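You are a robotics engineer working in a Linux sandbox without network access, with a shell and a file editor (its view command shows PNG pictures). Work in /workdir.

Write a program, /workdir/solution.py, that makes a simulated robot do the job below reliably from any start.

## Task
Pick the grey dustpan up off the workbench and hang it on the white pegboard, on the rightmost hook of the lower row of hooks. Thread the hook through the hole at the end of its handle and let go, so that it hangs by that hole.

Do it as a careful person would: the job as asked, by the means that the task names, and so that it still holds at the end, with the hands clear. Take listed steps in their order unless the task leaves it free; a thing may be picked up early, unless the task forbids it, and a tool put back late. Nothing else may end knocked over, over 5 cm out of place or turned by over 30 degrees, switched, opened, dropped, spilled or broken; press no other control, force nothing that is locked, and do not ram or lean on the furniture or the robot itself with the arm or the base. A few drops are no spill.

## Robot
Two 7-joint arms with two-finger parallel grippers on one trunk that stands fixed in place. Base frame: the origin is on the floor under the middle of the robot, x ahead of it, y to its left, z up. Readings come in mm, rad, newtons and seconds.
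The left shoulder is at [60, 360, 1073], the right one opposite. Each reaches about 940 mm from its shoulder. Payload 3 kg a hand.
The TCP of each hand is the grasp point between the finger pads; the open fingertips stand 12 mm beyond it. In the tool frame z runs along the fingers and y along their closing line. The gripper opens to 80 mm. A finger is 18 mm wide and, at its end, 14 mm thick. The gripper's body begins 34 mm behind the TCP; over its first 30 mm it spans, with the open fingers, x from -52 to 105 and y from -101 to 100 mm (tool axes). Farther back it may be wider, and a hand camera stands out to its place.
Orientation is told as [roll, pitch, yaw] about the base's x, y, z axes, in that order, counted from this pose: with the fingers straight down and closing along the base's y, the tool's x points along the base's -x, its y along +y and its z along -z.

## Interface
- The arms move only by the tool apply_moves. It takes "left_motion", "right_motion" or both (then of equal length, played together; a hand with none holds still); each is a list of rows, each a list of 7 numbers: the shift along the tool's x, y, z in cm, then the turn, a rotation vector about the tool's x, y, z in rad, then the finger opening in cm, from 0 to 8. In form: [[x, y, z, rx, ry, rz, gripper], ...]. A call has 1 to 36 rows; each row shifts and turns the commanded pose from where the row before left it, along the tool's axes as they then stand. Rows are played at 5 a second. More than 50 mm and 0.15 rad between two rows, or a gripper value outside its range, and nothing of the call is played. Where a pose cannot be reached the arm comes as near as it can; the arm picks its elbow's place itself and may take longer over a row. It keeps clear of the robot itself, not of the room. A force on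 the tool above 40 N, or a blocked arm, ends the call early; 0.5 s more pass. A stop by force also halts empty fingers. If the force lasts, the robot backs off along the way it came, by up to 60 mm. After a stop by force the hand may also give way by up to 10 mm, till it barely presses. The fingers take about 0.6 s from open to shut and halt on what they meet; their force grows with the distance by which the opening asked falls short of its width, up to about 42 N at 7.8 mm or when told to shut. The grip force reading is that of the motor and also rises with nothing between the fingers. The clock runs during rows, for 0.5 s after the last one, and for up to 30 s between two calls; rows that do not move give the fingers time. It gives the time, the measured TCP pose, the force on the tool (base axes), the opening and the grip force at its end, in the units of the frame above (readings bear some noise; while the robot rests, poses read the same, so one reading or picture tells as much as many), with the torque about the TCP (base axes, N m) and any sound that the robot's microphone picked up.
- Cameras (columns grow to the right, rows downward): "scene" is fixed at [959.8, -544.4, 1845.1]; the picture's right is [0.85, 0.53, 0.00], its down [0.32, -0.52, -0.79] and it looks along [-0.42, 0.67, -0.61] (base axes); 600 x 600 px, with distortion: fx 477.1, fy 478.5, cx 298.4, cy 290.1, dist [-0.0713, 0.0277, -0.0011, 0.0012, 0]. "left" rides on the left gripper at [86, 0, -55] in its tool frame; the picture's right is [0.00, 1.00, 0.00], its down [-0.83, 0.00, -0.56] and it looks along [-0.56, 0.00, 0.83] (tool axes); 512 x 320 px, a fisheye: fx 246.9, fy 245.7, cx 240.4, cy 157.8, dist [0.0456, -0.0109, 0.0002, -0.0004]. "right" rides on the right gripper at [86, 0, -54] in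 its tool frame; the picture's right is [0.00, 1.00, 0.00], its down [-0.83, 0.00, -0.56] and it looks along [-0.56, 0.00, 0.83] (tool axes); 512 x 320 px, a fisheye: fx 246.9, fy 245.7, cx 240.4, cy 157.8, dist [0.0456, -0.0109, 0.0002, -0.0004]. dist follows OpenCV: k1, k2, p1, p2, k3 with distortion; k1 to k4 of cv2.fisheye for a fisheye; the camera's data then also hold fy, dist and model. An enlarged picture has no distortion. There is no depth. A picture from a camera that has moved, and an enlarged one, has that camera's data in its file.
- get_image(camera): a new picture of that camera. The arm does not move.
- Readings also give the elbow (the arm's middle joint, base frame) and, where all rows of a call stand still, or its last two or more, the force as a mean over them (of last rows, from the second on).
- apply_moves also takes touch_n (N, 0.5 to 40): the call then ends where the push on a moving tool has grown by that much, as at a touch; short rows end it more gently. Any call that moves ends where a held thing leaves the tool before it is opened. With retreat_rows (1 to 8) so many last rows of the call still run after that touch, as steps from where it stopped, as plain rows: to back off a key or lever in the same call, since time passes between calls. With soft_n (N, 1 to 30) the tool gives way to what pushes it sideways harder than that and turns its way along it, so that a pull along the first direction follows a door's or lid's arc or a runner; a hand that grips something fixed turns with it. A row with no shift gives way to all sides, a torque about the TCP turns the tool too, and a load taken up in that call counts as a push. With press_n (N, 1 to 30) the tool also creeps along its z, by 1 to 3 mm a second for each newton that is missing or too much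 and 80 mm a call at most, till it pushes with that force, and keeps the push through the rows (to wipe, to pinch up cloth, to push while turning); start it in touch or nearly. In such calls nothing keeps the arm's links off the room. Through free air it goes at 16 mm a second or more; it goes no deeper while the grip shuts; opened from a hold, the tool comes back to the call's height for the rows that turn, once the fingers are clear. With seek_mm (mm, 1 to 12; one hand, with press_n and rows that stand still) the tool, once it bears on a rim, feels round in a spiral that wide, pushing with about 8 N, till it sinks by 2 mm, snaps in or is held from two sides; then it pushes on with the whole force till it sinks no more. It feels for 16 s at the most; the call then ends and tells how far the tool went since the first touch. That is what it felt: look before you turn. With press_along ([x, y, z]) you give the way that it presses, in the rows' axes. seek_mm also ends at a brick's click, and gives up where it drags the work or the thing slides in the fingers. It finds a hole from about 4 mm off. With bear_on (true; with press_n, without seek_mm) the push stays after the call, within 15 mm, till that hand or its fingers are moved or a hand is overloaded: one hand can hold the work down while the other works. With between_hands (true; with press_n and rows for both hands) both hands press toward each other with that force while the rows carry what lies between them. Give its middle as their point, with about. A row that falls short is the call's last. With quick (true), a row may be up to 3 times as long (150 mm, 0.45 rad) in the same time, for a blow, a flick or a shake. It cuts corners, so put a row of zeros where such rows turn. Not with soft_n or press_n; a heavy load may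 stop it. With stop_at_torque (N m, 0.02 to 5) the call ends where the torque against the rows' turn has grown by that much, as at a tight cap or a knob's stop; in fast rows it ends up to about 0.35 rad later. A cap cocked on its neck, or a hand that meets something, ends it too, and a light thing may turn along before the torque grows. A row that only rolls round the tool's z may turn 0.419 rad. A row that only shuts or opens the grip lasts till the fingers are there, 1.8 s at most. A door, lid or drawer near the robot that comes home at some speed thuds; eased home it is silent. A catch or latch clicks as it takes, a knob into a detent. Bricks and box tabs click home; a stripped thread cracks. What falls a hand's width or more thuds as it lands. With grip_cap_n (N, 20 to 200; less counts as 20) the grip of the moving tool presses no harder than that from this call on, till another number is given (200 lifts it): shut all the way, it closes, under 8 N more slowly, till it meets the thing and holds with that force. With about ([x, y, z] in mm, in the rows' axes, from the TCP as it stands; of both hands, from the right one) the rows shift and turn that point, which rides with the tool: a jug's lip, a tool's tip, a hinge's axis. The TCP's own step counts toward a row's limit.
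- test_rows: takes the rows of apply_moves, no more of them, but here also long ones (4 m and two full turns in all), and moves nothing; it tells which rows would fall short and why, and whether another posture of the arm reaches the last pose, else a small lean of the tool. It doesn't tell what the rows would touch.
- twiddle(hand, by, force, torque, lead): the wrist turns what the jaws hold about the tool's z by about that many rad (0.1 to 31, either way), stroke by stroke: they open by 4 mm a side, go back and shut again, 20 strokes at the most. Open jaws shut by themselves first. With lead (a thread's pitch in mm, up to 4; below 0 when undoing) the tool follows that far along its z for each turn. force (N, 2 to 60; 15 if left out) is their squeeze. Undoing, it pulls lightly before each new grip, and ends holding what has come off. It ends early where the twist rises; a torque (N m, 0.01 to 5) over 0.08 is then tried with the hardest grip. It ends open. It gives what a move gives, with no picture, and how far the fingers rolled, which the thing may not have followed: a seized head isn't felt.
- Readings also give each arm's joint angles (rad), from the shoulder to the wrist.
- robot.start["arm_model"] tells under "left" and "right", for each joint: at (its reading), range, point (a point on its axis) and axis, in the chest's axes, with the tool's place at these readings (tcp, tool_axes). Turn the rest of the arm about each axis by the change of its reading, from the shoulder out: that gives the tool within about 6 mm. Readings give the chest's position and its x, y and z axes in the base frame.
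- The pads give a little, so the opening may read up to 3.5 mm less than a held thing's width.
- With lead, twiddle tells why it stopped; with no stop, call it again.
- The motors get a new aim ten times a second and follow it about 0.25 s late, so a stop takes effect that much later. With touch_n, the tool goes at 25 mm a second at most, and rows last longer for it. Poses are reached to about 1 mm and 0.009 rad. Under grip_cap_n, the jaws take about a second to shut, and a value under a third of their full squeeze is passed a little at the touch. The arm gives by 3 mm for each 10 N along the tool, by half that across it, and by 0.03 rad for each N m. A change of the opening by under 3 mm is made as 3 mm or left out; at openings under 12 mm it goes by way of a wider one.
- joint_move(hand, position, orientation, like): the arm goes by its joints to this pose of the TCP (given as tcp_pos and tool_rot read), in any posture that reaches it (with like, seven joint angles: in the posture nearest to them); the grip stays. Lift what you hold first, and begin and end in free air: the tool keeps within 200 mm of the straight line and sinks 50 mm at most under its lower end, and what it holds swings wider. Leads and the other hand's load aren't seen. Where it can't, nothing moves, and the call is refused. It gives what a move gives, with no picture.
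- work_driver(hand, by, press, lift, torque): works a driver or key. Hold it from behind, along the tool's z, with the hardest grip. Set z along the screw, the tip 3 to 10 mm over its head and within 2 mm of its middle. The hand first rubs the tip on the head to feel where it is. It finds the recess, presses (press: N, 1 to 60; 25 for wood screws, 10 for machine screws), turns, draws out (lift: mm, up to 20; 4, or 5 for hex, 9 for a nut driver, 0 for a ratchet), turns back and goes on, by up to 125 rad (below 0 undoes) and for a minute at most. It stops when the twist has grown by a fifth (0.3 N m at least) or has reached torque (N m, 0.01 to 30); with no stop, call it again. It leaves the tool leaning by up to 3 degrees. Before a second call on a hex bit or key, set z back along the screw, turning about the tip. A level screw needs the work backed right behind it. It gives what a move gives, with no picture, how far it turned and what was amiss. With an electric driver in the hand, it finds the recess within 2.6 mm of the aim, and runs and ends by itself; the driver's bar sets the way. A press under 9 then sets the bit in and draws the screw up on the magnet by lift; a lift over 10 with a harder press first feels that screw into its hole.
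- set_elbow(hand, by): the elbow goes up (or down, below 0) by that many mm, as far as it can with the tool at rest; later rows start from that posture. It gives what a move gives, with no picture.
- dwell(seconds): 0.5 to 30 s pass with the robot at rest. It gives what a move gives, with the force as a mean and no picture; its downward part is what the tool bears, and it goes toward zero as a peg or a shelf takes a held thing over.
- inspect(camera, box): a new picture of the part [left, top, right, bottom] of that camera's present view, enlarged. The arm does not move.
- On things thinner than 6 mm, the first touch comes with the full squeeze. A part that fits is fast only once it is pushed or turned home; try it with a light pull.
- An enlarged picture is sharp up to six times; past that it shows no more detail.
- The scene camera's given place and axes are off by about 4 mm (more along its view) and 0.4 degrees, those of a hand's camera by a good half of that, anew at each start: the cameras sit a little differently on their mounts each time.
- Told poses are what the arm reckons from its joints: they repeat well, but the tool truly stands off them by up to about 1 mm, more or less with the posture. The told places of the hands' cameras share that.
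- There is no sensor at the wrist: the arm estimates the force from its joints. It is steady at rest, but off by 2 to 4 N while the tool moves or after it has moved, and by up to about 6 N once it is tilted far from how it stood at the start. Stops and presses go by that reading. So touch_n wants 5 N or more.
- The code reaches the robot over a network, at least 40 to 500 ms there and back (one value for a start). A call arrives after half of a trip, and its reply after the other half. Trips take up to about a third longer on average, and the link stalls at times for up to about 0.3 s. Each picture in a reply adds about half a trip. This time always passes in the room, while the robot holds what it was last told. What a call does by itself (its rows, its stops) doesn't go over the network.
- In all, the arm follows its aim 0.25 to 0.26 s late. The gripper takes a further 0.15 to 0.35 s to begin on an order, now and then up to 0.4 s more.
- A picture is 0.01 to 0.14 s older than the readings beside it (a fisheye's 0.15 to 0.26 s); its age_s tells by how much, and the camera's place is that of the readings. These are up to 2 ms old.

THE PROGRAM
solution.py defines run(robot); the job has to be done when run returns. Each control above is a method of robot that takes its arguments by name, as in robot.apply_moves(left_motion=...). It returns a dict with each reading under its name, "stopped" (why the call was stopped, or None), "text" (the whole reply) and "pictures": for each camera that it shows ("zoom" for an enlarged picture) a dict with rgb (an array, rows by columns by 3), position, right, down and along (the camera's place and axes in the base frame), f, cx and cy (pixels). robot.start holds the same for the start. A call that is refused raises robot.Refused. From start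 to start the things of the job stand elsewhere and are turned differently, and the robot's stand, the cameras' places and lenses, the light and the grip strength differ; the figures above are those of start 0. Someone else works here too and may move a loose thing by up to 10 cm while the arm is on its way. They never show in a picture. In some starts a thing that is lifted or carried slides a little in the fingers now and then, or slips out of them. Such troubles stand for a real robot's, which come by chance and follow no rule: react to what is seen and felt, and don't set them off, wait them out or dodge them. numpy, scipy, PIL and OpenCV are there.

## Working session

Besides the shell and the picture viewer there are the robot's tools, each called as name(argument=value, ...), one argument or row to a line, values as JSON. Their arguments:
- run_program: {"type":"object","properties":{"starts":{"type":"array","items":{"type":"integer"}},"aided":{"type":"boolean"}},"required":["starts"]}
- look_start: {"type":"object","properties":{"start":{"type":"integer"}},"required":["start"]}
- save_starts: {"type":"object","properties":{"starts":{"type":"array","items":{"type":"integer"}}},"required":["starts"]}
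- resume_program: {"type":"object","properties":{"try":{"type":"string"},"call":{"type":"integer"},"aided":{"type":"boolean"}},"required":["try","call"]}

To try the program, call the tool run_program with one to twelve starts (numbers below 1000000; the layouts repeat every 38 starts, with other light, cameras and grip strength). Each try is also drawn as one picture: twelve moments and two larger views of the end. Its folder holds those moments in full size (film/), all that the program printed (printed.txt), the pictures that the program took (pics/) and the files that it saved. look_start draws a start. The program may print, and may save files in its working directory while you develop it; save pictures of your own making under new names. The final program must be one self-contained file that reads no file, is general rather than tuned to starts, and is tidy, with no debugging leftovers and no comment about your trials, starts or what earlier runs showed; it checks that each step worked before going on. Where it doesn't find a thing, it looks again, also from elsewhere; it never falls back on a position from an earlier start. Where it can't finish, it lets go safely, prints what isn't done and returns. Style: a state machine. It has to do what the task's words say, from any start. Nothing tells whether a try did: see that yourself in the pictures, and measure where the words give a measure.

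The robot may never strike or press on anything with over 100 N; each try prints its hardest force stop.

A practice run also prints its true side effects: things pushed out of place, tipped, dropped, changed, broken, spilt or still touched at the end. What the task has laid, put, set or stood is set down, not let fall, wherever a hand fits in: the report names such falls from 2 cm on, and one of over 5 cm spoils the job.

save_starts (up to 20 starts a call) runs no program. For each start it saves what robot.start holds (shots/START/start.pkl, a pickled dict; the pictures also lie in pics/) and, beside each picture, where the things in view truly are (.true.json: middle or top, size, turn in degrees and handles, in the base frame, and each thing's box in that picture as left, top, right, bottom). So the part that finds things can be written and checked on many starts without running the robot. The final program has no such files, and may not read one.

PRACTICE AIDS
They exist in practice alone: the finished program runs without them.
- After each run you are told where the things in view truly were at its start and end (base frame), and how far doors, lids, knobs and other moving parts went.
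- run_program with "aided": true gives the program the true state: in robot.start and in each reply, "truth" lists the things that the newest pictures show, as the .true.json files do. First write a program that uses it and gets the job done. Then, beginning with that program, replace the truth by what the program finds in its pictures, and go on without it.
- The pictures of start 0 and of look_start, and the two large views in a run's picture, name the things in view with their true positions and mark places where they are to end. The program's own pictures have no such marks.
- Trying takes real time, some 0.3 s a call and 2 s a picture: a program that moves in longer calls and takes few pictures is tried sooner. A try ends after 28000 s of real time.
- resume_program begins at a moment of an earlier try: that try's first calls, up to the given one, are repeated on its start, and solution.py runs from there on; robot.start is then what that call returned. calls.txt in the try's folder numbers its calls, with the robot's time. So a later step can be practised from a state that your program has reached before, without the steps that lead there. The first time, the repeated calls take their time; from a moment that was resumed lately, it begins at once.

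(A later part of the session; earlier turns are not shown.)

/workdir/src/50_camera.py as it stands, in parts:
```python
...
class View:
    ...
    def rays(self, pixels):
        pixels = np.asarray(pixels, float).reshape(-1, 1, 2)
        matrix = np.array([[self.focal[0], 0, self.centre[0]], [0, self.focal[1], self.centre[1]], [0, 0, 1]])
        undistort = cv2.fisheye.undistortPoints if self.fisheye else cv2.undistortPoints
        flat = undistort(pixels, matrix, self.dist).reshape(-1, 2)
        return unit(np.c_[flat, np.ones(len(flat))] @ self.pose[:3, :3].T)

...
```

```bash
cd /workdir && cat src/60_find.py src/70_rig.py
```

```text
# ------------------------------------------------------------------ outlines of the things

def handle_outline(step):
    xs, halves = np.array([(13.2, 2.25), (8.2, 9.0), (5.5, 10.15), (0, 10.3), (-25, 11.1), (-55, 11.7),
                           (-85, 11.75), (-110, 11.0)]).T
    return tube(np.outer(xs, (1, 0, HANDLE_SLOPE)), np.outer(halves, (0, 1, 1.05)), step)


def hole_outline():
    angles = np.linspace(0, 2 * np.pi, 21)
    return np.vstack([edge(np.c_[4.1 * np.cos(angles), 4.1 * np.sin(angles), np.full(21, 5.1)], 2),
                      edge([(-5.6, 4.5, 7.5), (-5.6, -4.5, 7.5), (5.1, -4.5, 7.5), (5.1, 4.5, 7.5),
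                            (-5.6, 4.5, 7.5)], 2)])


def tray_outline(step):
    parts = [edge([(x, -120, PAN_FLOOR + z), (x, 120, PAN_FLOOR + z)], step) for x, z in ((PAN_LIP, 1), (PAN_RUBBER, 3))]
    for side in (1, -1):
        y = side * PAN_HALF
        parts += [edge([(PAN_BACK, y, PAN_RIM), (-163, y, PAN_RIM), (-315, y, -45)], step),
                  edge([(PAN_BACK, side * 15, -4), (PAN_BACK, y, -4)], step),
                  edge([(PAN_BACK, y, PAN_FLOOR), (-315, y, PAN_FLOOR)], step, (0, side, 0)),
                  edge([(PAN_BACK, side * 15, PAN_FLOOR), (PAN_BACK, y, PAN_FLOOR)], step, X),
                  edge([(PAN_BACK, y, PAN_FLOOR), (PAN_BACK, y, PAN_RIM)], step, (1, side, 0))]
    return np.vstack(parts)


def hook_outline():
    parts = [edge([(-29, 82.3, -8.8), (-29, 82.3, 18.3), (6.7, 82.3, 18.3), (6.7, 82.3, -8.8), (-29, 82.3, -8.8)], 3.5)]
    for bend in (0 * X, -PRONG_GAP * X):
        parts += [tube([bend + 0.15 * TIP, bend + 0.95 * TIP], WIRE, 1.5),
                  tube([bend + 0.05 * ROOT, bend + 0.9 * ROOT], WIRE, 3),
                  edge([bend + TIP - 1.2 * X, bend + TIP + 1.2 * X], 1.2, -TIP)]
    return np.vstack(parts)


PAN_FROM_AFAR = np.vstack([handle_outline(5), tray_outline(7)])
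PAN_FROM_CLOSE = np.vstack([handle_outline(2), hole_outline(), tray_outline(5)])
HOOK_OUTLINE = hook_outline()


# ------------------------------------------------------------------ finding the pegboard and its hooks

PEG_PITCH = 25.4


def peg_holes(view):
    """Dark dots that have a dot at the same distance above and below: their rays, and how near
    they are (one over the level distance), going by the pitch of a pegboard."""
    grey = np.log(view.rgb.mean(2) + 8)
    response = np.max([cv2.GaussianBlur(grey, (0, 0), 2.2 * s) - cv2.GaussianBlur(grey, (0, 0), s) for s in (1.4, 2.4)], 0)
    response = cv2.GaussianBlur(response, (0, 0), 1)
    peaks = np.argwhere((response > 0.025) & (response == ndimage.maximum_filter(response, 7)))[:, ::-1]
    peaks = peaks[view.inside(peaks, 4)]
    if len(peaks) < 30:
        return np.zeros((0, 3)), np.zeros(0)
    rays = view.rays(peaks)
    rays /= np.linalg.norm(rays[:, :2], axis=1, keepdims=True)
    steps = rays[spatial.cKDTree(rays).query(rays, 9)[1][:, 1:]] - rays[:, None]
    upright = np.linalg.norm(steps[..., :2], axis=2) < 0.15 * np.abs(steps[..., 2])
    up, down = (np.where(upright & (sign * steps[..., 2] > 0), sign * steps[..., 2], 9).min(1) for sign in (1, -1))
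    even = (up + down < 1) & (np.abs(up - down) < 0.1 * (up + down))
    return rays[even], (up + down)[even] / 2 / PEG_PITCH


def find_board(views):
    """The board's frame, at the lowest and rightmost of its holes in view, and its width and height."""
    rays, nearness = map(np.concatenate, zip(*map(peg_holes, views)))
    if len(rays) < 60:
        return None
    pairs = np.random.default_rng(0).integers(len(rays), size=(300, 2))
    planes = (np.linalg.pinv(rays[pairs, :2]) @ nearness[pairs, None])[..., 0]
    plane = planes[(np.abs(planes @ rays[:, :2].T / nearness - 1) < 0.05).sum(1).argmax()]
    for _ in range(5):
        on_board = np.abs(rays[:, :2] @ plane / nearness - 1) < 0.08
        plane = np.linalg.lstsq(rays[on_board, :2], nearness[on_board], rcond=None)[0]
    inward = unit([*plane, 0])
    frame = pose(np.array([np.cross(inward, Z), inward, Z]).T, views[0].place + inward / np.linalg.norm(plane))
    holes = apply(inverse(frame), views[0].place + rays[on_board] / (rays[on_board, :2] @ plane)[:, None])
    cells = np.unique(np.round(holes / PEG_PITCH), axis=0)
    holes = holes[spatial.cKDTree(cells).query_ball_point(holes / PEG_PITCH, 2.6, return_length=True) >= 7]
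    if len(holes) < 60:
        return None
    low, high = np.sort(holes, axis=0)[[2, -3]]
    return frame @ shift(high[0], 0, low[2] - PEG_PITCH), high[0] - low[0], high[2] - low[2]


def off_pattern(views, board, xs, zs):
    """The board's face, squared up, less what repeats from hole to hole."""
    points = apply(board, lattice(xs, [0], zs)).reshape(len(xs), len(zs), 3)
    period = round(PEG_PITCH / (xs[1] - xs[0]))
    face, sharpest = np.zeros(points.shape[:2], np.float32), 0
    for view in views:
        pixels = view.project(points)
        grey = sample(np.log(view.rgb.mean(2) + 8), pixels)
        pattern = np.median([np.roll(grey, (i * period, j * period), (0, 1))
                             for i in (-1, 0, 1) for j in (-1, 0, 1) if i or j], 0)
        sharpness = view.focal[0] * view.inside(pixels) * (0.5 + view.inside(pixels, 25))
        face = np.where(sharpness > sharpest, grey - pattern, face)
        sharpest = np.maximum(sharpest, sharpness)
    return cv2.GaussianBlur(face, (0, 0), 0.8)


def find_prongs(board, size, views):
    """Wires that stand out of the board and turn up at the end, seen from one place as lines darker
    than both their sides. Gives their bends' places in the board's frame."""
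    cell = PEG_PITCH / 20
    xs, zs = np.arange(-size[0] - 100, 150, cell), np.arange(-100, size[1] + 150, cell)
    face = off_pattern(views, board, xs, zs)
    bends = lattice(xs[(xs > -size[0]) & (xs < 20)], [-HOOK_OUT], zs[(zs > 0) & (zs < size[1])])
    wire = np.vstack([np.outer((1, 0.75, 0.5, 0.25), TIP), np.outer(np.linspace(0, 0.8, 9), ROOT)])
    eye = apply(inverse(board), views[0].place)
    sight = bends[:, None] + wire - eye
    pixels = ((eye - sight * eye[1] / sight[..., 1:2])[..., ::-2] - (zs[0], xs[0])) / cell
    along = np.diff(pixels, axis=1)
    middles, aside = pixels[:, 1:] - along / 2, unit(along)[..., ::-1] * (1, -1) * 2.4 * WIRE / cell
    darker = np.minimum(sample(face, middles + aside), sample(face, middles - aside)) - sample(face, middles)
    line = np.clip(darker / 0.12, -0.5, 1)
    score = np.minimum(line[:, :4].mean(1), line[:, 4:].mean(1)).reshape(len(np.unique(bends[:, 0])), -1)
    score = cv2.GaussianBlur(score, (0, 0), 0.7)
    return bends[((score == ndimage.maximum_filter(score, 11)) & (score > 0.48)).ravel()]


def last_of_lowest_row(prongs):
    """The rightmost prong of the lowest row, a row being two hooks or more at one height."""
    for height in np.sort(prongs[:, 2]):
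        row = prongs[np.abs(prongs[:, 2] - height) < 20]
        if np.ptp(row[:, 0]) > 4 * PRONG_GAP:
            return row[row[:, 0].argmax()]
    return None


def fit_hook(hook, views):
    """The hook's frame and the error of the camera's mount, from close views, or None."""
    shifts = np.array([best_shift(HOOK_OUTLINE, view, hook, 14, (-8, -4, 0, 4, 8)) for view in views])

    def frames(values):
        moved = hook @ shift(*values[:3]) @ turn(Z, values[3])
        return [pose(pos=own) @ view.pose @ inverse(nudge(values[4:10])) @ inverse(view.pose) @ moved
                for view, own in zip(views, values[10:].reshape(-1, 3))]

    spread = np.array([20, 20, 20, 0.02] + [2] * 3 + [0.004] * 3 + [0.5] * 3 * len(views))
    sights = [np.eye(3) - 0.8 * np.outer(view.pose[:3, 2], view.pose[:3, 2]) for view in views]

    def misses(values):
        return np.concatenate([values / spread] + [3 * sight @ (frame[:3, 3] - hook[:3, 3] - moved)
                                                   for frame, moved, sight in zip(frames(values), shifts, sights)])

    start = optimize.least_squares(misses, np.zeros(len(spread)), x_scale=spread).x
    values, shares = fit_outline(HOOK_OUTLINE, views, frames, spread, (1.2, 1, 0.8, 0.6, 0.5, 0.4, 0.4), start)
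    if shares.min() < 0.4 or np.abs(values / spread).max() > 4:
        print("hook", shares, values)  # DEV
        return None
    print("hook", shares, values)  # DEV
    return hook @ shift(*values[:3]) @ turn(Z, values[3]), nudge(values[4:10])


# ------------------------------------------------------------------ finding the bench drill

def on_bench(x, y, yaw, height=0.0):
    return shift(x, y, BENCH_TOP + height) @ turn(Z, yaw)


def find_drill(views):
    """The drill's frame, from where the pictures show its green paint, or None."""
    rng = np.random.default_rng(0)
    origins, rays, painted = [], [], []
    for view in views:
        red, green, blue = np.moveaxis(cv2.GaussianBlur(view.rgb, (0, 0), 0.8) + 3, 2, 0)
        paint = ndimage.binary_opening((green > 1.2 * red) & (green > 1.07 * blue), iterations=2)
        if paint.sum() < 150:
            continue
        pixels = np.argwhere(ndimage.distance_transform_edt(~paint) < 25)[:, ::-1]
        pixels = pixels[rng.integers(len(pixels), size=int(np.clip(paint.sum(), 0, 3000)))]
        own = view.rays(pixels)
        free = ~view.hides(view.place + 600 * own)
        origins.append(np.tile(view.place, (free.sum(), 1)))
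        rays.append(own[free])
        painted.append(paint[pixels[free, 1], pixels[free, 0]])
    if not rays:
        return None
    order = rng.permutation(sum(map(len, rays)))
    origins, rays, painted = (np.concatenate(part)[order] for part in (origins, rays, painted))
    boxes = np.array(DRILL_BOXES[:DRILL_SOLID], np.float32).reshape(-1, 3, 2)

    def agreement(places, count):
        """For each place (x, y, yaw), the overlap of the paint with what would show there."""
        cos, sin = np.cos(places[:, 2:]), np.sin(places[:, 2:])
        x, y = origins[:count, 0] - places[:, :1], origins[:count, 1] - places[:, 1:2]
        dx, dy, dz = rays[:count].T
        starts = cos * x + sin * y, cos * y - sin * x, origins[None, :count, 2] - BENCH_TOP
        heads = cos * dx + sin * dy, cos * dy - sin * dx, dz[None]
        enter, leave = 0, np.inf
        for axis in range(3):
            low, high = ((boxes[:, axis, end, None, None] - starts[axis].astype(np.float32))
                         / (heads[axis] + 1e-9).astype(np.float32) for end in (0, 1))
            enter, leave = np.maximum(enter, np.minimum(low, high)), np.minimum(leave, np.maximum(low, high))
        hit = np.where(enter < leave, enter, np.inf)
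        shows = hit[:2].min(0) < hit[2:].min(0)
        return (shows & painted[:count]).sum(1) / (shows | painted[:count]).sum(1)

    places = lattice(np.arange(200, 1300, 50), np.arange(-1000, 1000, 50), np.arange(0, 360, 30) * DEG)
    places = places[np.argsort(-agreement(places, 250))[:40]]
    for spread, count, keep in ((25, 400, 20), (16, 700, 10), (10, 1500, 6), (6, 3000, 4), (3, 6000, 3), (2, 6000, 3)):
        places = np.vstack([places, np.repeat(places, 20, 0) + rng.normal(size=(20 * len(places), 3)) * (spread, spread, spread / 130)])
        scores = agreement(places, count)
        places = places[np.argsort(-scores)[:keep]]
    print("drill", scores.max())  # DEV
    return on_bench(*places[0]) if scores.max() > 0.45 else None


# ------------------------------------------------------------------ finding the dustpan

def pan_guesses(views, count):
    """Likely frames of a dustpan that lies on the bench: where its edges, level by level, match the
    pictures as seen from straight above."""
    cell, corner, size = 4.0, np.array([0.0, -900.0]), (288, 432)
    xs, ys = (corner[i] + np.arange(2 * size[i]) * cell / 2 - cell / 4 for i in (0, 1))
    levels = np.array([PAN_FLOOR + 2, -25, -4])
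    spectra = []
    for level in levels:
        points = lattice(xs, ys, [BENCH_TOP - PAN_FLOOR + level]).reshape(len(xs), len(ys), 3)
        total = 0
        for view in views:
            pixels = view.project(points)
            field = edge_field(sample(view.rgb, pixels), 1.0, 1.5) * view.inside(pixels, 3)[..., None]
            total = total + cv2.resize(field, size[::-1], interpolation=cv2.INTER_AREA)
        spectra.append(np.fft.fft2(-total[..., 0] + 1j * total[..., 1]))
    ends = seen_from(PAN_FROM_AFAR[~PAN_FROM_AFAR[:, 12:].any(1)], 1e4 * Z)[0] + PAN_MIDDLE
    level_of = np.abs(ends[:, 0, 2:] - levels).argmin(1)
    yaws = np.arange(0, 360, 3) * DEG
    scores = []
    for yaw in yaws:
        turned = apply(turn(Z, yaw), ends)[..., :2]
        cells = np.round(turned.mean(1) / cell).astype(int)
        normals = doubled(unit(turned[:, 1] - turned[:, 0])) @ (-1, -1j)
        stencils = np.zeros((len(levels), *size), np.complex64)
        np.add.at(stencils, (level_of, cells[:, 0], cells[:, 1]), normals)
        scores.append(np.fft.ifft2((spectra * np.fft.fft2(stencils).conj()).sum(0)).real)
    scores = np.array(scores)
    peaks = np.argwhere(scores == ndimage.maximum_filter(scores, (5, 7, 7), mode="wrap"))
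    peaks = peaks[np.argsort(-scores[tuple(peaks.T)])[:count]]
    return [on_bench(*(corner + cell * peak[1:]), yaws[peak[0]], -PAN_FLOOR) @ pose(pos=PAN_MIDDLE) for peak in peaks]


def looks_like_pan(view, pan):
    """Whether the tray is grey and the rubber lip darker than it."""
    colours = []
    for xs in ((-190, -225, -260), (-297, -312)):
        points = apply(pan, lattice(xs, np.linspace(-80, 80, 7), [PAN_FLOOR + 3]))
        points = points[view.shows(points) & ~view.hides(points)]
        if len(points) < 5:
            return False
        colours.append(np.median(sample(view.rgb, view.project(points)), 0))
    tray, lip = colours
    return np.ptp(tray) < 0.3 * tray.max() and lip.sum() < 0.85 * tray.sum()


def fit_lying_pan(pan, views, outline, reaches):
    """Refines the frame of a dustpan that lies flat. Gives it and the share of its outline that is met."""
    def frames(values):
        return [pan @ shift(*values[:3]) @ turn(Z, values[3])] * len(views)

    values, shares = fit_outline(outline, views, frames, (15, 15, 3, 0.1), reaches)
    return frames(values)[0], shares


def find_pan(views):
    found = [fit_lying_pan(guess, views, PAN_FROM_AFAR, (5, 4, 3, 2, 2)) for guess in pan_guesses(views, 6)]
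    found = [(pan, shares) for pan, shares in found if any(looks_like_pan(view, pan) for view in views)]
    print([s for _, s in found])  # DEV
    if not found:
        return None
    pan, shares = max(found, key=lambda pair: pair[1].sum())
    return pan if shares.max() > 0.45 else None


# ------------------------------------------------------------------ the robot

class Setback(Exception):
    """A step has not worked."""


class Dropped(Setback):
    """The dustpan has left the fingers."""


class Rig:
    """The robot's controls in terms of poses, with the latest readings."""

    def __init__(self, robot):
        self.robot = robot
        self.reading = robot.start
        self.arms = {hand: Arm(robot.start, hand) for hand in HANDS}
        self.aim = {hand: self.tool(hand) for hand in HANDS}
        self.opening = dict.fromkeys(HANDS, 80.0)

    def tool(self, hand):
        rot = Rotation.from_euler("xyz", self.reading[hand + "_tool_rot"]).as_matrix() @ FINGERS_DOWN
        return pose(rot, self.reading[hand + "_tcp_pos"])

    def joints(self, hand):
        return np.array(self.reading[hand + "_joint angles"])

    def width(self, hand):
        return self.reading[hand + "_gripper_width"]

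    def force(self, hand):
        return np.array(self.reading[hand + "_ft_force"])

    def rest(self, seconds):
        self.reading = self.robot.dwell(seconds=seconds)

    def follow(self, hand, poses, **options):
        """Plays one row for each pose. False if the arm was stopped or fell short."""
        steps = [inverse(a) @ b for a, b in zip([self.aim[hand], *poses], poses)]
        rows = [[float(v) for v in (*step[:3, 3] / 10, *rotvec(step[:3, :3]), self.opening[hand] / 10)]
                for step in steps]
        for first in range(0, len(rows), 36):
            self.reading = self.robot.apply_moves(**{hand + "_motion": rows[first:first + 36]}, **options)
            self.aim[hand] = poses[min(first + 36, len(rows)) - 1]
            dist, angle = gap(self.aim[hand], self.tool(hand))
            if self.reading["stopped"] or dist > 12 or angle > 0.12:
                print("stopped:", self.reading["stopped"], dist, angle)  # DEV
                self.aim[hand] = self.tool(hand)
                return False
        return True

    def glide(self, hand, target, step=30, angle=0.1, **options):
        return self.follow(hand, between(self.aim[hand], target, step, angle), **options)

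    def set_fingers(self, hand, opening):
        self.opening[hand] = opening
        self.follow(hand, [self.aim[hand]] * 3)

    def swing(self, hand, path, target):
        """Goes along a path of postures that ends at the target pose. False if it did not get there."""
        arm = self.arms[hand]
        pieces = np.vstack([np.linspace(a, b, 2 + int(np.abs(b - a).max() / 0.55))[1:]
                            for a, b in zip(path, path[1:])])
        poses = [*(arm.links(pieces[:-1])[:, 6] @ arm.tool), target]
        for posture, goal in zip(pieces, poses):
            angles = Rotation.from_matrix(goal[:3, :3] @ FINGERS_DOWN).as_euler("xyz")
            try:
                self.reading = self.robot.joint_move(hand=hand, position=goal[:3, 3].tolist(),
                                                     orientation=angles.tolist(), like=posture.tolist())
            except self.robot.Refused as refusal:
                print("refused", refusal)  # DEV
                return False
            self.aim[hand] = self.tool(hand)
            if self.reading["stopped"] or np.abs(self.joints(hand) - posture).max() > 0.2:
                print("swing stopped:", self.reading["stopped"], self.joints(hand), posture)  # DEV
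                return False
        return True

    def picture(self, camera):
        return View(self.robot.get_image(camera=camera)["pictures"][camera])

    def enlarge(self, camera, whole, points, least=54):
        """An enlarged picture of the square round these points, given a whole one of the same view."""
        pixels = np.clip(whole.project(points), 0, whole.size)
        side = min(max(np.ptp(pixels, axis=0).max(), least), whole.size.min())
        corner = np.clip((pixels.min(0) + pixels.max(0) - side) / 2, 0, whole.size - side)
        box = [int(v) for v in (*corner, *(corner + side))]
        return View(self.robot.inspect(camera=camera, box=box)["pictures"]["zoom"])
```

```bash
cd /workdir && cat dev/aided0.py dev/aided.py dev/env.py
```

```text
GRIPS = [(along, lean * DEG) for along in (-70, -60, -78) for lean in (15, 5, 25)]
HOVER = 90.0
class Job:
    def __init__(self, robot):
        self.rig = Rig(robot)
        T={t['name']:t for t in robot.start['truth']}
        self.T=T
        self.read_truth()
    def read_truth(self):
        for t in self.rig.robot.get_image(camera='scene').get('truth',[]): self.T[t['name']]=t
        h=self.T['bottom right pegboard hook']; room=pose(pos=(*h['top'][:2],0))@turn(Z,h['yaw']*DEG)
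        self.hook=room@shift(11,-26.7,1401); self.drill=room@shift(432,-319,880)
        d=self.T['dustpan']; c=d['centre']; self.pan=pose(pos=(c[0],c[1],932))@turn(Z,d['yaw']*DEG+np.pi)@shift(157,0,0)
    def space(self, hand, opening, load=None, pan=True, hooks=True):
        rig=self.rig; other=HANDS[hand=='left']
        c,r,_=rig.arms[other].shape(rig.joints(other),np.vstack([HAND_BALLS,finger_balls(80)]))
        wall=[SHELF_BOX,(-3000,-800,-2000,400,-1400,1000),(-2000,2000,HOOK_OUT-3,400,-1400,1000)]
        if hooks: wall.append((-800,60,-14,HOOK_OUT,-215,500))
        obs=[(self.drill,DRILL_BOXES),(self.hook,wall),(np.eye(4),STAND_BOXES+UNSEEN_BOXES+[(200,2000,-2000,2000,0,880)])]
        if pan and load is None: obs.append((self.pan,PAN_BOXES))
        return Space(rig.arms[hand],obs,np.c_[c[0],r],opening,load)
    def travel(self,hand,target,goals=None,load=None):
        rig=self.rig
        for attempt in range(3):
            sp=self.space(hand,rig.width(hand),load); q=rig.joints(hand); t0=time.time()
            if goals is None:
                _,g=sp.postures([target],24,q); sc=np.minimum(sp.clearance(g),50)/25+np.minimum(sp.arm.slack(g),.3)*5-np.linalg.norm(g-q,axis=1); g=g[np.argsort(-sc)]
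            else: g=goals
            for goal in g[:3]:
                path=sp.route(q,goal)
                print('route',None if path is None else len(path),np.round(goal-q,2),round(time.time()-t0,1))
                if path is not None: break
            else: raise Setback('no route')
            if rig.swing(hand,path,target): return
            if load is not None and rig.width(hand)<10: raise Dropped()
        raise Setback('travel')
    def hang_options(self,hand,grip,aside):
        sp=self.space(hand,22,inverse(grip),hooks=False); sp.other=np.array([[0,0,0,1.]])
        way=[self.hook@p@grip for p in [START(aside),over_tip(15,aside)]+threading(aside)]
        way=np.array(way+[way[-1]@shift(0,0,-50)])
        _,q=sp.postures(way[:1],30)
        if not len(q): return q,np.zeros(0)
        _,sl,rm=sp.trace(q,np.tile(way,(len(q),1,1,1)))
        return q,np.minimum.reduce([sl*100,rm[0]-15,np.full(len(q),25)])
    def pick_options(self,hand):
        sp=self.space(hand,40,pan=False); sp.other=np.array([[0,0,0,1.]])
        tg=[self.pan@grip_on_handle(*g) for g in GRIPS]
        idx,q=sp.postures(tg,24)
        if not len(q): return idx,q,np.zeros(0)
        ways=np.array([[shift(0,0,z)@tg[i] for z in np.linspace(0,HOVER,4)[1:]] for i in idx])
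        q,sl,rm=sp.trace(q,ways)
        return idx,q,np.minimum.reduce([sl*100,rm[0]-15,rm[1]*1.5,np.full(len(q),25)])
def START(aside): return shift(0,-45,15)@over_tip(35,aside)
import time


GRIPS = [(along, lean * DEG) for along in (-70, -60, -78) for lean in (15, 5, 25)]
HOVER = 90.0
class Job:
    def __init__(self, robot):
        self.rig = Rig(robot)
        T={t['name']:t for t in robot.start['truth']}
        self.T=T
        self.read_truth()
    def read_truth(self):
        for t in self.rig.robot.get_image(camera='scene').get('truth',[]): self.T[t['name']]=t
        h=self.T['bottom right pegboard hook']; room=pose(pos=(*h['top'][:2],0))@turn(Z,h['yaw']*DEG)
        self.hook=room@shift(11,-26.7,1401); self.drill=room@shift(432,-319,880)
        d=self.T['dustpan']; c=d['centre']; self.pan=pose(pos=(c[0],c[1],932))@turn(Z,d['yaw']*DEG+np.pi)@shift(157,0,0)
    def space(self, hand, opening, load=None, pan=True, hooks=True):
        rig=self.rig; other=HANDS[hand=='left']
        c,r,_=rig.arms[other].shape(rig.joints(other),np.vstack([HAND_BALLS,finger_balls(80)]))
        wall=[SHELF_BOX,(-2000,2000,HOOK_OUT-3,400,-1400,1000)]
        if hooks: wall.append((-800,60,-14,HOOK_OUT,-215,500))
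        obs=[(self.drill,DRILL_BOXES),(self.hook,wall),(np.eye(4),STAND_BOXES+UNSEEN_BOXES+[(200,2000,-2000,2000,0,880)])]
        if pan and load is None: obs.append((self.pan,PAN_BOXES))
        return Space(rig.arms[hand],obs,np.c_[c[0],r],opening,load)
    def travel(self,hand,target,goals=None,load=None):
        rig=self.rig
        for attempt in range(3):
            sp=self.space(hand,rig.width(hand),load); q=rig.joints(hand); t0=time.time()
            if goals is None:
                _,g=sp.postures([target],24,q); sc=np.minimum(sp.clearance(g),50)/25+np.minimum(sp.arm.slack(g),.3)*5-np.linalg.norm(g-q,axis=1); g=g[np.argsort(-sc)]
            else: g=goals
            for goal in g[:3]:
                path=sp.route(q,goal)
                print('route',None if path is None else len(path),np.round(goal-q,2),round(time.time()-t0,1))
                if path is not None: break
            else: raise Setback('no route')
            if rig.swing(hand,path,target): return
            if load is not None and rig.width(hand)<10: raise Dropped()
        raise Setback('travel')
    def hang_options(self,hand,grip,aside):
        sp=self.space(hand,22,inverse(grip),hooks=False); sp.other=np.array([[0,0,0,1.]])
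        way=[self.hook@p@grip for p in [START(aside),over_tip(15,aside)]+threading(aside)]
        way=np.array(way+[way[-1]@shift(0,0,-50)])
        _,q=sp.postures(way[:1],30)
        if not len(q): return q,np.zeros(0)
        _,sl,rm=sp.trace(q,np.tile(way,(len(q),1,1,1)))
        return q,np.minimum.reduce([sl*100,rm[0]-15,np.full(len(q),25)])
    def pick_options(self,hand):
        sp=self.space(hand,40,pan=False); sp.other=np.array([[0,0,0,1.]])
        tg=[self.pan@grip_on_handle(*g) for g in GRIPS]
        idx,q=sp.postures(tg,24)
        if not len(q): return idx,q,np.zeros(0)
        ways=np.array([[shift(0,0,z)@tg[i] for z in np.linspace(0,HOVER,4)[1:]] for i in idx])
        q,sl,rm=sp.trace(q,ways)
        return idx,q,np.minimum.reduce([sl*100,rm[0]-15,rm[1]*1.5,np.full(len(q),25)])
def START(aside): return shift(0,-45,15)@over_tip(35,aside)
import time
def run(robot):
    np.set_printoptions(precision=2,suppress=True,linewidth=170)
    j=Job(robot); rig=j.rig; aside=12*DEG
    sc={h:max([-99,*j.hang_options(h,grip_on_handle(-70,5*DEG),aside)[1],*j.hang_options(h,grip_on_handle(-70,25*DEG),aside)[1]]) for h in HANDS}
    hand=max(sc,key=sc.get); other=HANDS[hand=='left']; print(sc)
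    j.travel(other,pose(FINGERS_DOWN,(330,440 if other=='left' else -440,1450)))
    for attempt in range(5):
      try:
        j.read_truth()
        idx,q,s=j.pick_options(hand); best=None
        for i in set(idx):
            grip=grip_on_handle(*GRIPS[i]); hq,hs=j.hang_options(hand,grip,aside)
            if not len(hq): continue
            pq,ps=q[idx==i],s[idx==i]
            tot=np.minimum(ps[:,None],hs[None])+.2*(ps[:,None]+hs[None])-2*np.linalg.norm(pq[:,None]-hq[None],axis=2)-np.linalg.norm(pq-rig.joints(hand),axis=1)[:,None]-.5*i
            a,b=np.unravel_index(tot.argmax(),tot.shape)
            if best is None or tot[a,b]>best[0]: best=(tot[a,b],i,pq[a],hq[b],ps[a],hs[b])
        print(best); _,i,pq,hq,_,_=best; grip=grip_on_handle(*GRIPS[i])
        rig.set_fingers(hand,80)
        j.travel(hand,shift(0,0,HOVER)@j.pan@grip,[pq])
        w=rig.picture(hand); rig.enlarge(hand,w,apply(j.pan,[(20,0,0),(-130,0,0)]))
        old=j.pan; j.read_truth()
        if gap(old,j.pan)[0]>5: print('moved',gap(old,j.pan)); continue
        rig.set_fingers(hand,40)
        rig.glide(hand,shift(0,0,25)@j.pan@grip,20)
        w=rig.picture(hand); rig.enlarge(hand,w,apply(j.pan,[(20,0,0),(-130,0,0)]))
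        rig.glide(hand,j.pan@grip,8,touch_n=10)
        rig.set_fingers(hand,0); print('width',rig.width(hand),rig.force(hand))
        w=rig.picture(hand); rig.enlarge(hand,w,apply(j.pan,[(20,0,0),(-40,0,0)]))
        if not rig.glide(hand,shift(0,0,HOVER)@j.pan@grip,15): print('lost at',rig.tool(hand)[:3,3]); raise Dropped()
        w=rig.picture(hand); rig.enlarge(hand,w,apply(rig.tool(hand)@inverse(grip),[(20,0,0),(-40,0,0)]))
        j.travel(hand,j.hook@START(aside)@grip,[hq],inverse(grip))
        w=rig.picture(hand); rig.enlarge(hand,w,apply(rig.tool(hand)@inverse(grip),[(20,0,0),(-40,0,0)]))
        rig.glide(hand,j.hook@over_tip(20,aside)@grip,10)
        w=rig.picture(hand); rig.enlarge(hand,w,apply(rig.tool(hand)@inverse(grip),[(20,0,0),(-40,0,0)]))
        rig.rest(.5)
        break
      except Dropped:
        print('dropped at',rig.tool(hand)[:3,3]); rig.rest(2)
    print('t',rig.reading['time_s'])
import glob,sys,pickle,json,time
_src=''.join(open(f).read() for f in sorted(glob.glob('/workdir/src/*.py')))
exec(compile(_src,'/workdir/solution_all.py','exec'))
sys.path.insert(0,'/workdir/dev')
import lib
np.set_printoptions(precision=2,suppress=True,linewidth=170)
def true_frames(s,T=None):
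    T=T or lib.truth(s); o,B=lib.roomframe(T); room=pose(B.T,o)
    hook=room@shift(11,-26.7,1401); drill=room@shift(432,-319,880)
    d=T['dustpan']; c=np.array(d['centre']); pan=pose(pos=(c[0],c[1],932))@turn(Z,d['yaw']*DEG+np.pi)@shift(155.5,0,0)
    return hook,drill,pan,room
def V(path): return View(lib.loadpic(path))
def show(items,cols,w,out='/workdir/dev/a.jpg'):
    I=[]
    for it in items:
        v=it[0]; k=w/v.size[0]; im=cv2.resize(np.clip(v.rgb[...,::-1],0,255).astype(np.uint8),None,fx=k,fy=k,interpolation=cv2.INTER_AREA if k<1 else cv2.INTER_CUBIC)
        for e in it[1:]:
            if isinstance(e,str): cv2.putText(im,e,(3,14),0,.5,(0,255,255),1); continue
            if isinstance(e,tuple):
                m,n,s=drawn(e[0],v,e[1]); P=m[s]; col=e[2] if len(e)>2 else (0,0,255)
            else: P=e; col=(0,255,0)
            for p in P:
                if np.abs(p).max()<5000: cv2.circle(im,tuple(int(x) for x in((p+.5)*k-.5)*16),18,col,-1,cv2.LINE_AA,4)
        I.append(im)
    rows=[]
    for k in range(0,len(I),cols):
        r=I[k:k+cols]; h=max(i.shape[0] for i in r); r=np.hstack([np.pad(i,((0,h-i.shape[0]),(0,0),(0,0))) for i in r]); rows.append(np.pad(r,((0,0),(0,cols*w-r.shape[1]),(0,0))))
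    cv2.imwrite(out,np.vstack(rows),[1,88])
def zooms(run): return sorted(glob.glob(f'/workdir/runs/{run}/pics/*_zoom.png'))
def start_views(s):
    st=lib.start(s); cov={}
    for h in HANDS:
        c,r,_=Arm(st,h).shape(np.array(st[h+'_joint angles']),np.vstack([HAND_BALLS[:-1],finger_balls(80)])); cov[h]=np.c_[c[0],r]
    cov=np.vstack(list(cov.values()))
    return [View(st['pictures'][c],cov) for c in('scene','left','right')]
def err(a,b):
    r=inverse(a)@b; return np.r_[r[:3,3],np.degrees(np.arctan2(r[1,0],r[0,0]))]
```

```bash
cd /workdir && cat dev/t17.py dev/t18.py dev/t19.py dev/t16.py dev/x.py dev/m.py; sed -n 1,80p dev/lib.py
```

```text
from env import *
import io,contextlib
from multiprocessing import Pool
cv2.setNumThreads(1)
def f(s):
    vs=start_views(s); hook,drill,pan,room=true_frames(s); b=io.StringIO()
    with contextlib.redirect_stdout(b):
        t=time.time(); d=find_drill(vs); t1=time.time(); p=find_pan(vs)
    return f"{s} drill {None if d is None else err(drill,d)} pan {None if p is None else err(pan,p)} {t1-t:.1f} {time.time()-t1:.1f} "+b.getvalue().replace('\n',' ').replace('array','')[:120]
with Pool(2) as P:
    for l in P.imap(f,range(38)): print(l)
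from env import *
items=[]
def boxedges(b):
    c=lattice(b[:2],b[2:4],b[4:]); return np.vstack([edge([c[i],c[j]],12) for i in range(8) for j in range(i) if (c[i]!=c[j]).sum()==1])
for s in(0,21,8,2):
    drill=true_frames(s)[1]
    for v in start_views(s):
        r,g,b=np.moveaxis(cv2.GaussianBlur(v.rgb,(0,0),.8)+3,2,0); p=ndimage.binary_opening((g>1.2*r)&(g>1.07*b),iterations=2)
        v.rgb=v.rgb*1.4; v.rgb[p&~ndimage.binary_erosion(p)]=(255,255,0)
        if v.size[0]==600: v.rgb=v.rgb[225:]; v.size=np.array([600,375]); v.centre=v.centre-(0,225)
        items.append((v,(np.vstack([boxedges(b) for b in DRILL_BOXES[:2]]),drill),str(s)))
show(items,3,620)
from env import *
B=np.array(DRILL_BOXES[:DRILL_SOLID],float).reshape(-1,3,2)
def label(v,drill,B=B):
    px=lattice(np.arange(0,v.size[0],2),np.arange(0,v.size[1],2),[0])[:,:2]; r=v.rays(px); ok=~v.hides(v.place+600*r)
    o=apply(inverse(drill),v.place); d=r@drill[:3,:3]
    t=(B[:,None]-o[:,None])/d[None,:,:,None]; en=t.min(3).max(2); le=t.max(3).min(2); hit=np.where((en<le)&(en>0),en,np.inf)
    return px.astype(int)[ok],np.where(np.isfinite(hit.min(0)),hit.argmin(0),-1)[ok]
if __name__=='__main__':
  R=[];D=[]
  for s in range(38):
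    drill=true_frames(s)[1]
    for v in start_views(s):
        px,l=label(v,drill); im=np.log(cv2.GaussianBlur(v.rgb,(0,0),1)+3); c=im[px[:,1],px[:,0]]; ch=np.c_[c[:,1]-c[:,0],c[:,1]-c[:,2]]
        g=(l==0)|(l==1); grey=(l==2)|(l==5)
        if g.sum()>100 and grey.sum()>50: R.append(np.r_[np.median(ch[g],0),np.median(ch[grey],0),np.median(ch,0)]); D.append((ch,g,l))
  R=np.array(R); print(np.percentile(R,[0,5,25,50,75,95,100],axis=0))
  for name,f in (('min',lambda c:np.minimum(c[:,0],c[:,1])),('mix',lambda c:np.minimum(.7*c[:,0]+.3*c[:,1],np.minimum(c[:,0]+.04,c[:,1]+.02))),('mix2',lambda c:np.minimum(.6*c[:,0]+.4*c[:,1],np.minimum(c[:,0]+.06,c[:,1]+.02)))):
    for th in(.02,.04,.06,.08):
        io=np.array([((f(c)>th)&g).sum()/((f(c)>th)|g).sum() for c,g,l in D]); print(name,th,np.percentile(io,[0,5,25,50,75]))
from env import *
ims=[]
for run,s in(('016_start1',1),('016_start2',2),('016_start17',17)):
    vs=[V(f) for f in zooms(run)[:6]]; hook=true_frames(s)[0]@shift(0,-1,1.5); col=[]
    for k in(0,3):
        t=time.time(); b,w,h=find_board(vs[k:k+3]); r=inverse(hook)@b
        P,sc,im,face=find_prongs(b,(w,h),vs[k:k+3]); o=np.argsort(-sc)[:10]; print(s,k,time.time()-t); print(np.c_[apply(r,P)[:,::2],sc][o].T)
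        col.append(cv2.resize(np.clip(face.T[::-1]*300+128,0,255).astype(np.uint8),(640,400)))
    ims.append(np.vstack(col))
cv2.imwrite('a.jpg',np.hstack(ims))
def tiles(rig,hand):
    w=rig.picture(hand)
    return [View(rig.robot.inspect(camera=hand,box=[x,10,x+220,230])['pictures']['zoom']) for x in (0,135,270)]
def run(robot):
    np.set_printoptions(precision=2,suppress=True,linewidth=170)
    j=Job(robot); rig=j.rig; aside=12*DEG
    rig.glide('left',pose(pos=rig.aim['left'][:3,3])@turn(Z,15*DEG)@turn(Y,-52*DEG)@pose(FINGERS_DOWN),40,.14)
    tiles(rig,'left')
    sc={h:max([-99,*j.hang_options(h,grip_on_handle(-70,5*DEG),aside)[1],*j.hang_options(h,grip_on_handle(-70,25*DEG),aside)[1]]) for h in HANDS}
    hand=max(sc,key=sc.get); other=HANDS[hand=='left']; print(sc)
    j.travel(other,pose(FINGERS_DOWN,(330,400 if other=='left' else -440,1450)))
    H=lambda *p: apply(j.hook,p)
    j.travel(hand,looking_at(H(-130,83,-30),H(-130,-300,-110),-Z)); tiles(rig,hand)
    for az,el,up in ((-35,-20,-1),(35,-20,-1),(-35,-15,1),(35,-15,1),(-40,20,1),(35,25,1),(-15,55,1)):
        c=H(-11,30,3); d=j.hook[:3,:3]@turn(Z,az*DEG)[:3,:3]@turn(X,-el*DEG)[:3,:3]@-Y
        try: j.travel(hand,looking_at(c,c+175*d,up*Z))
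        except Setback as e: print(az,el,e); continue
        w=rig.picture(hand); rig.enlarge(hand,w,apply(j.hook,lattice([-45,25],[-25,83],[-20,32])))
    print('t',rig.reading['time_s'])
import sys,glob,cv2,numpy as np
# montage: m.py cols size files...
cols=int(sys.argv[1]); w=int(sys.argv[2]); I=[]
for f in sys.argv[3:]:
    im=cv2.imread(f); im=cv2.resize(im,(w,int(w*im.shape[0]/im.shape[1])),interpolation=cv2.INTER_AREA); cv2.putText(im,'/'.join(f.split('/')[-3::2])[:-4],(3,14),0,.45,(0,255,255),1); I.append(im)
rows=[]
for k in range(0,len(I),cols):
    r=I[k:k+cols]; h=max(i.shape[0] for i in r); r=[np.pad(i,((0,h-i.shape[0]),(0,0),(0,0))) for i in r]; r=np.hstack(r); rows.append(np.pad(r,((0,0),(0,cols*w-r.shape[1]),(0,0))))
cv2.imwrite('/workdir/dev/a.jpg',np.vstack(rows),[1,90])
import numpy as np, cv2, pickle
from scipy.spatial.transform import Rotation as Rot
R0=np.diag([-1.,1.,-1.])
def rpy2R(r): return Rot.from_euler('xyz',r).as_matrix()@R0
def R2rpy(R): return Rot.from_matrix(R@R0.T).as_euler('xyz')
def unit(v): v=np.asarray(v,float); return v/np.linalg.norm(v)
class Cam:
    def __init__(s,p):
        s.p=p; s.rgb=p.get('rgb'); s.pos=np.array(p['position'],float)
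        R=np.array([p['right'],p['down'],p['along']],float); u,_,vt=np.linalg.svd(R); s.R=u@vt
        s.K=np.array([[p['f'],0,p['cx']],[0,p.get('fy',p['f']),p['cy']],[0,0,1.]])
        s.model=p.get('model'); s.D=np.array(p['dist'],float) if p.get('dist') is not None else None
    def proj(s,P):
        P=np.asarray(P,float); c=(P-s.pos)@s.R.T
        x,y,z=c[...,0],c[...,1],c[...,2]
        if s.model=='fisheye':
            r=np.hypot(x,y)+1e-12; t=np.arctan2(r,z); k=s.D; t2=t*t
            d=t*(1+t2*(k[0]+t2*(k[1]+t2*(k[2]+t2*k[3]))))/r; a,b=x*d,y*d
        else:
            a,b=x/z,y/z
            if s.D is not None:
                k1,k2,p1,p2,k3=s.D; r2=a*a+b*b; g=1+r2*(k1+r2*(k2+r2*k3))
                a,b=a*g+2*p1*a*b+p2*(r2+2*a*a),b*g+p1*(r2+2*b*b)+2*p2*a*b
        return np.stack([s.K[0,0]*a+s.K[0,2],s.K[1,1]*b+s.K[1,2]],-1)
    def ray(s,uv):
        uv=np.asarray(uv,float).reshape(-1,1,2)
        if s.model=='fisheye': n=cv2.fisheye.undistortPoints(uv,s.K,s.D)
        else: n=cv2.undistortPoints(uv,s.K,s.D)
        n=n.reshape(-1,2); d=np.c_[n,np.ones(len(n))]@s.R
        return d/np.linalg.norm(d,axis=1,keepdims=True)
    def onplane(s,uv,p0,n):
        d=s.ray(uv); t=((np.asarray(p0)-s.pos)@n)/(d@n); return s.pos+d*t[:,None]
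def tri(cams,uvs):
    A=np.zeros((3,3));b=np.zeros(3);ds=[]
    for c,uv in zip(cams,uvs):
        d=c.ray(uv)[0]; M=np.eye(3)-np.outer(d,d); A+=M;b+=M@c.pos;ds.append(M)
    X=np.linalg.solve(A,b); return X,[np.linalg.norm(M@(X-c.pos)) for M,c in zip(ds,cams)]
def loadpic(path):
    import json
    p=json.load(open(path[:-4]+'.json')); p['rgb']=cv2.imread(path)[:,:,::-1].copy(); return p
def rodr(a,t):
    K=np.array([[0,-a[2],a[1]],[a[2],0,-a[0]],[-a[1],a[0],0]]); return np.eye(3)+np.sin(t)*K+(1-np.cos(t))*K@K
class Arm:
    def __init__(s,start,hand):
        m=start['arm_model'][hand]; s.q0=np.array(m['at']); s.lim=np.array(m['range']); c=np.array(start['chest position'])
        s.P=np.array(m['point'])+c; s.A=np.array([unit(a) for a in m['axis']]); s.t=np.array(m['tcp'])+c
        u,_,vt=np.linalg.svd(np.array(m['tool_axes']).T); s.R=u@vt
    def fk(s,q):
        R=np.eye(3);t=np.zeros(3);P=[];A=[]
        for i in range(7):
            P.append(R@s.P[i]+t);A.append(R@s.A[i])
            Ri=rodr(s.A[i],q[i]-s.q0[i]); t=R@(s.P[i]-Ri@s.P[i])+t; R=R@Ri
        return R@s.t+t,R@s.R,np.array(P),np.array(A)
    def ik(s,p,R,q,it=100,m=0.03):
        q=np.array(q,float)
        for _ in range(it):
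            t,Rr,P,A=s.fk(q); e=np.r_[(p-t)/300,Rot.from_matrix(R@Rr.T).as_rotvec()]
            if np.abs(e).max()<1e-3: return q,True
            J=np.r_[np.cross(A,t-P).T/300,A.T]
            dq=J.T@np.linalg.solve(J@J.T+.003*np.eye(6),e); dq*=min(1,.4/np.abs(dq).max())
            q=np.clip(q+dq,s.lim[:,0]+m,s.lim[:,1]-m)
        return q,False
def rows_to(p0,Ra,p1,Rb,g,step=40,ang=0.12,n=None):
    rv=Rot.from_matrix(Ra.T@Rb).as_rotvec()
    if n is None: n=max(1,int(np.ceil(max(np.linalg.norm(p1-p0)/step,np.linalg.norm(rv)/ang))))
    rows=[];R=Ra.copy();dR=Rot.from_rotvec(rv/n).as_matrix()
    for i in range(n):
        rows.append([float(v) for v in np.r_[R.T@(p1-p0)/n/10,rv/n,g]]);R=R@dR
    return rows
CT=np.array([[0,1,0],[-.829,0,-.559],[-.559,0,.829]]).T
def lookpose(cp,tg,dnhint=(0,0,1)):
    al=unit(tg-cp); rt=unit(np.cross(dnhint,al)); dn=np.cross(al,rt)
    u,_,vt=np.linalg.svd(np.array([rt,dn,al]).T@CT.T); R=u@vt
    return cp-R@np.array([86,0,-55]),R
def truth(s):
    import json
    T={}
    for c in ('scene','left','right'):
        for t in json.load(open(f'/workdir/shots/{s}/pics/000_{c}.true.json'))['things']: T[t['name']]=t
    return T
```

```bash
cd /workdir && python3 dev/m.py 3 600 shots/0/pics/000_scene.png shots/0/pics/000_left.png shots/0/pics/000_right.png shots/12/pics/000_scene.png shots/12/pics/000_left.png shots/12/pics/000_right.png; ls shots/0 shots/0/pics
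```

```text
shots/0:
pics
start.pkl

shots/0/pics:
000_left.json
000_left.png
000_left.true.json
000_right.json
000_right.png
000_right.true.json
000_scene.json
000_scene.png
000_scene.true.json
```

View /workdir/dev/a.jpg

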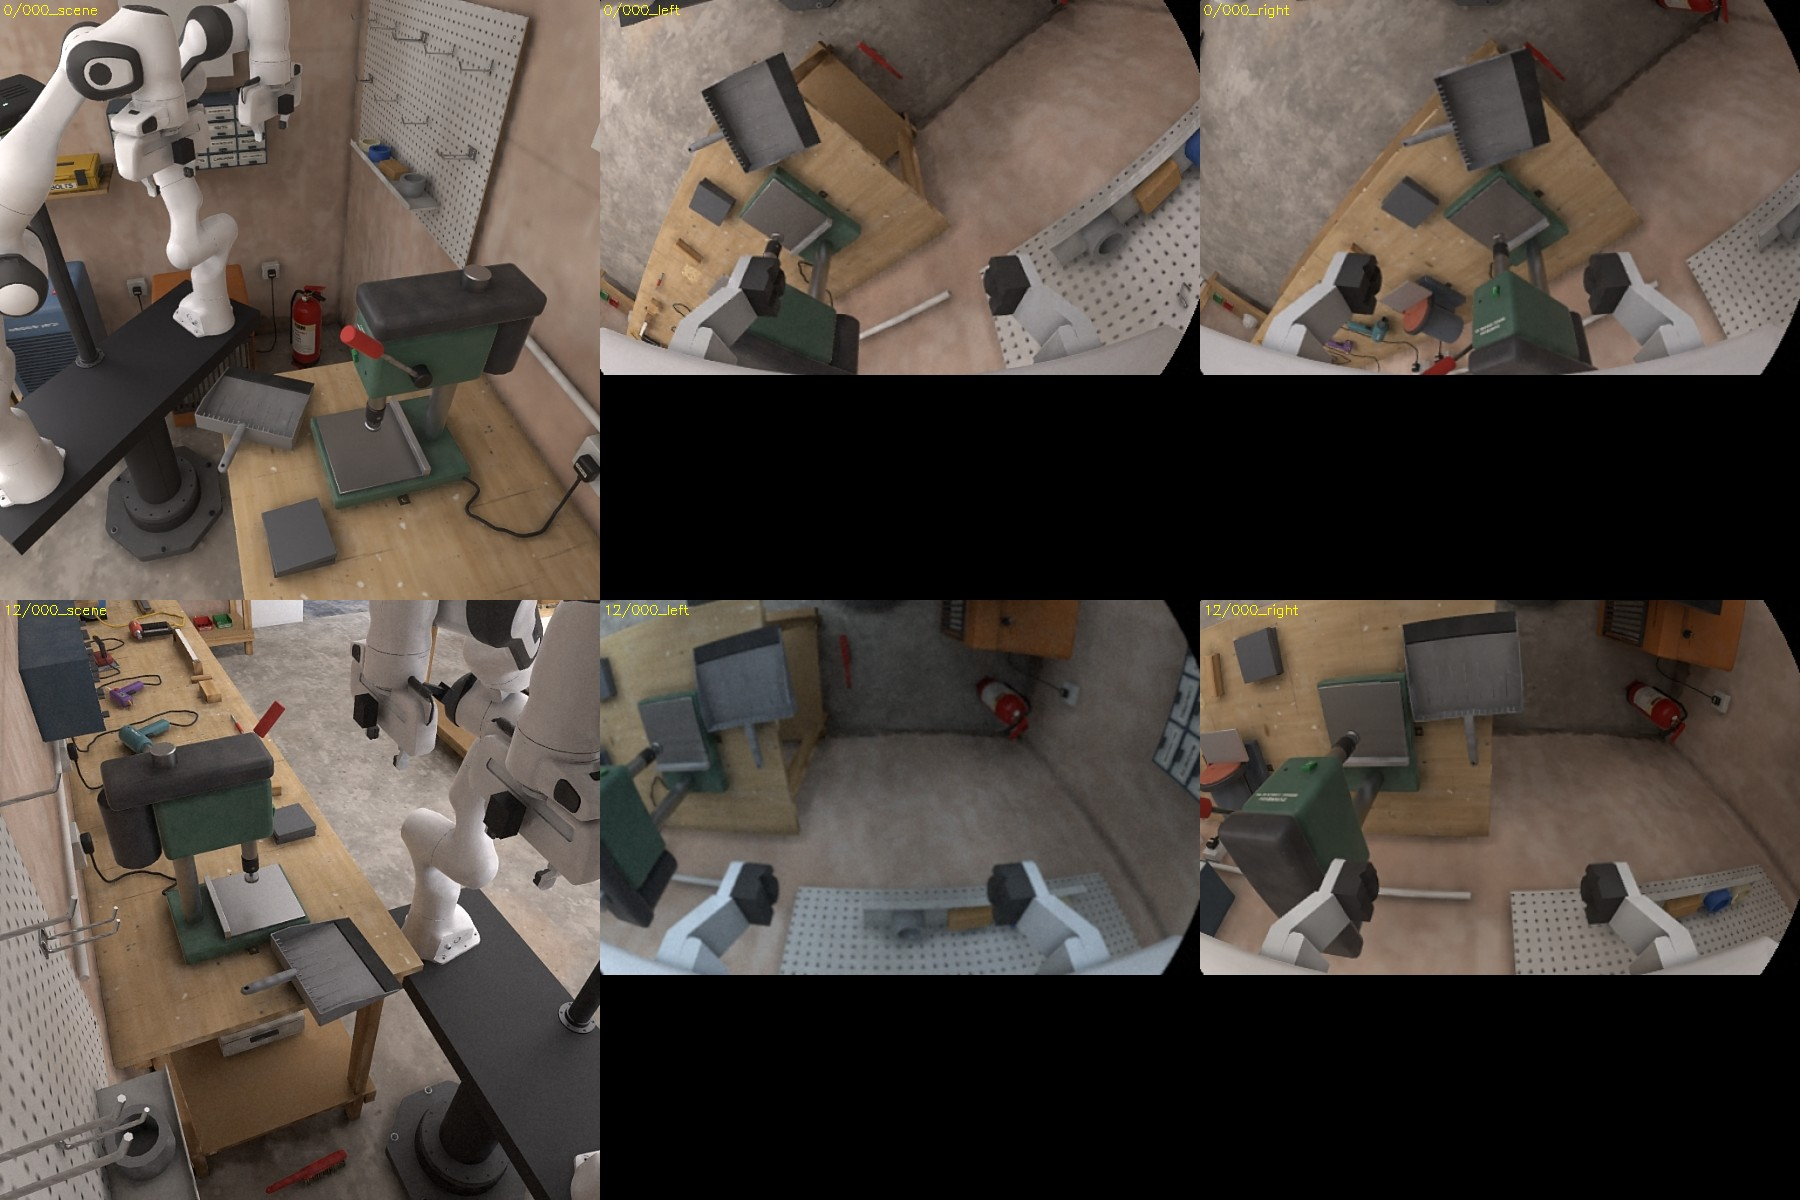

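```bash
cd /workdir && sed -i 's/pixels = np.asarray(pixels, float).reshape(-1, 1, 2)/pixels = np.ascontiguousarray(pixels, float).reshape(-1, 1, 2)/' src/50_camera.py && cd dev && time python3 t19.py
```

```text
[[-0.08  0.06 -0.14 -0.07 -0.21 -0.03]
 [ 0.09  0.07 -0.1  -0.03 -0.15  0.02]
 [ 0.15  0.11 -0.07  0.   -0.11  0.06]
 [ 0.19  0.14 -0.05  0.03 -0.09  0.08]
 [ 0.21  0.16 -0.03  0.05 -0.07  0.1 ]
 [ 0.25  0.21  0.01  0.09 -0.04  0.15]
 [ 0.31  0.27  0.05  0.11  0.02  0.18]]
min 0.02 [0.14 0.39 0.54 0.65 0.69]
min 0.04 [0.23 0.44 0.55 0.66 0.7 ]
min 0.06 [0.22 0.39 0.55 0.66 0.7 ]
min 0.08 [0.16 0.31 0.52 0.64 0.69]
mix 0.02 [0.07 0.33 0.52 0.62 0.67]
mix 0.04 [0.23 0.42 0.54 0.65 0.68]
mix 0.06 [0.24 0.44 0.56 0.66 0.7 ]
mix 0.08 [0.24 0.39 0.55 0.66 0.7 ]
mix2 0.02 [0.06 0.33 0.51 0.61 0.66]
mix2 0.04 [0.23 0.42 0.55 0.64 0.68]
mix2 0.06 [0.24 0.44 0.55 0.66 0.69]
mix2 0.08 [0.24 0.39 0.56 0.66 0.7 ]
real	0m33.201s
user	0m39.309s
sys	0m6.829s
```

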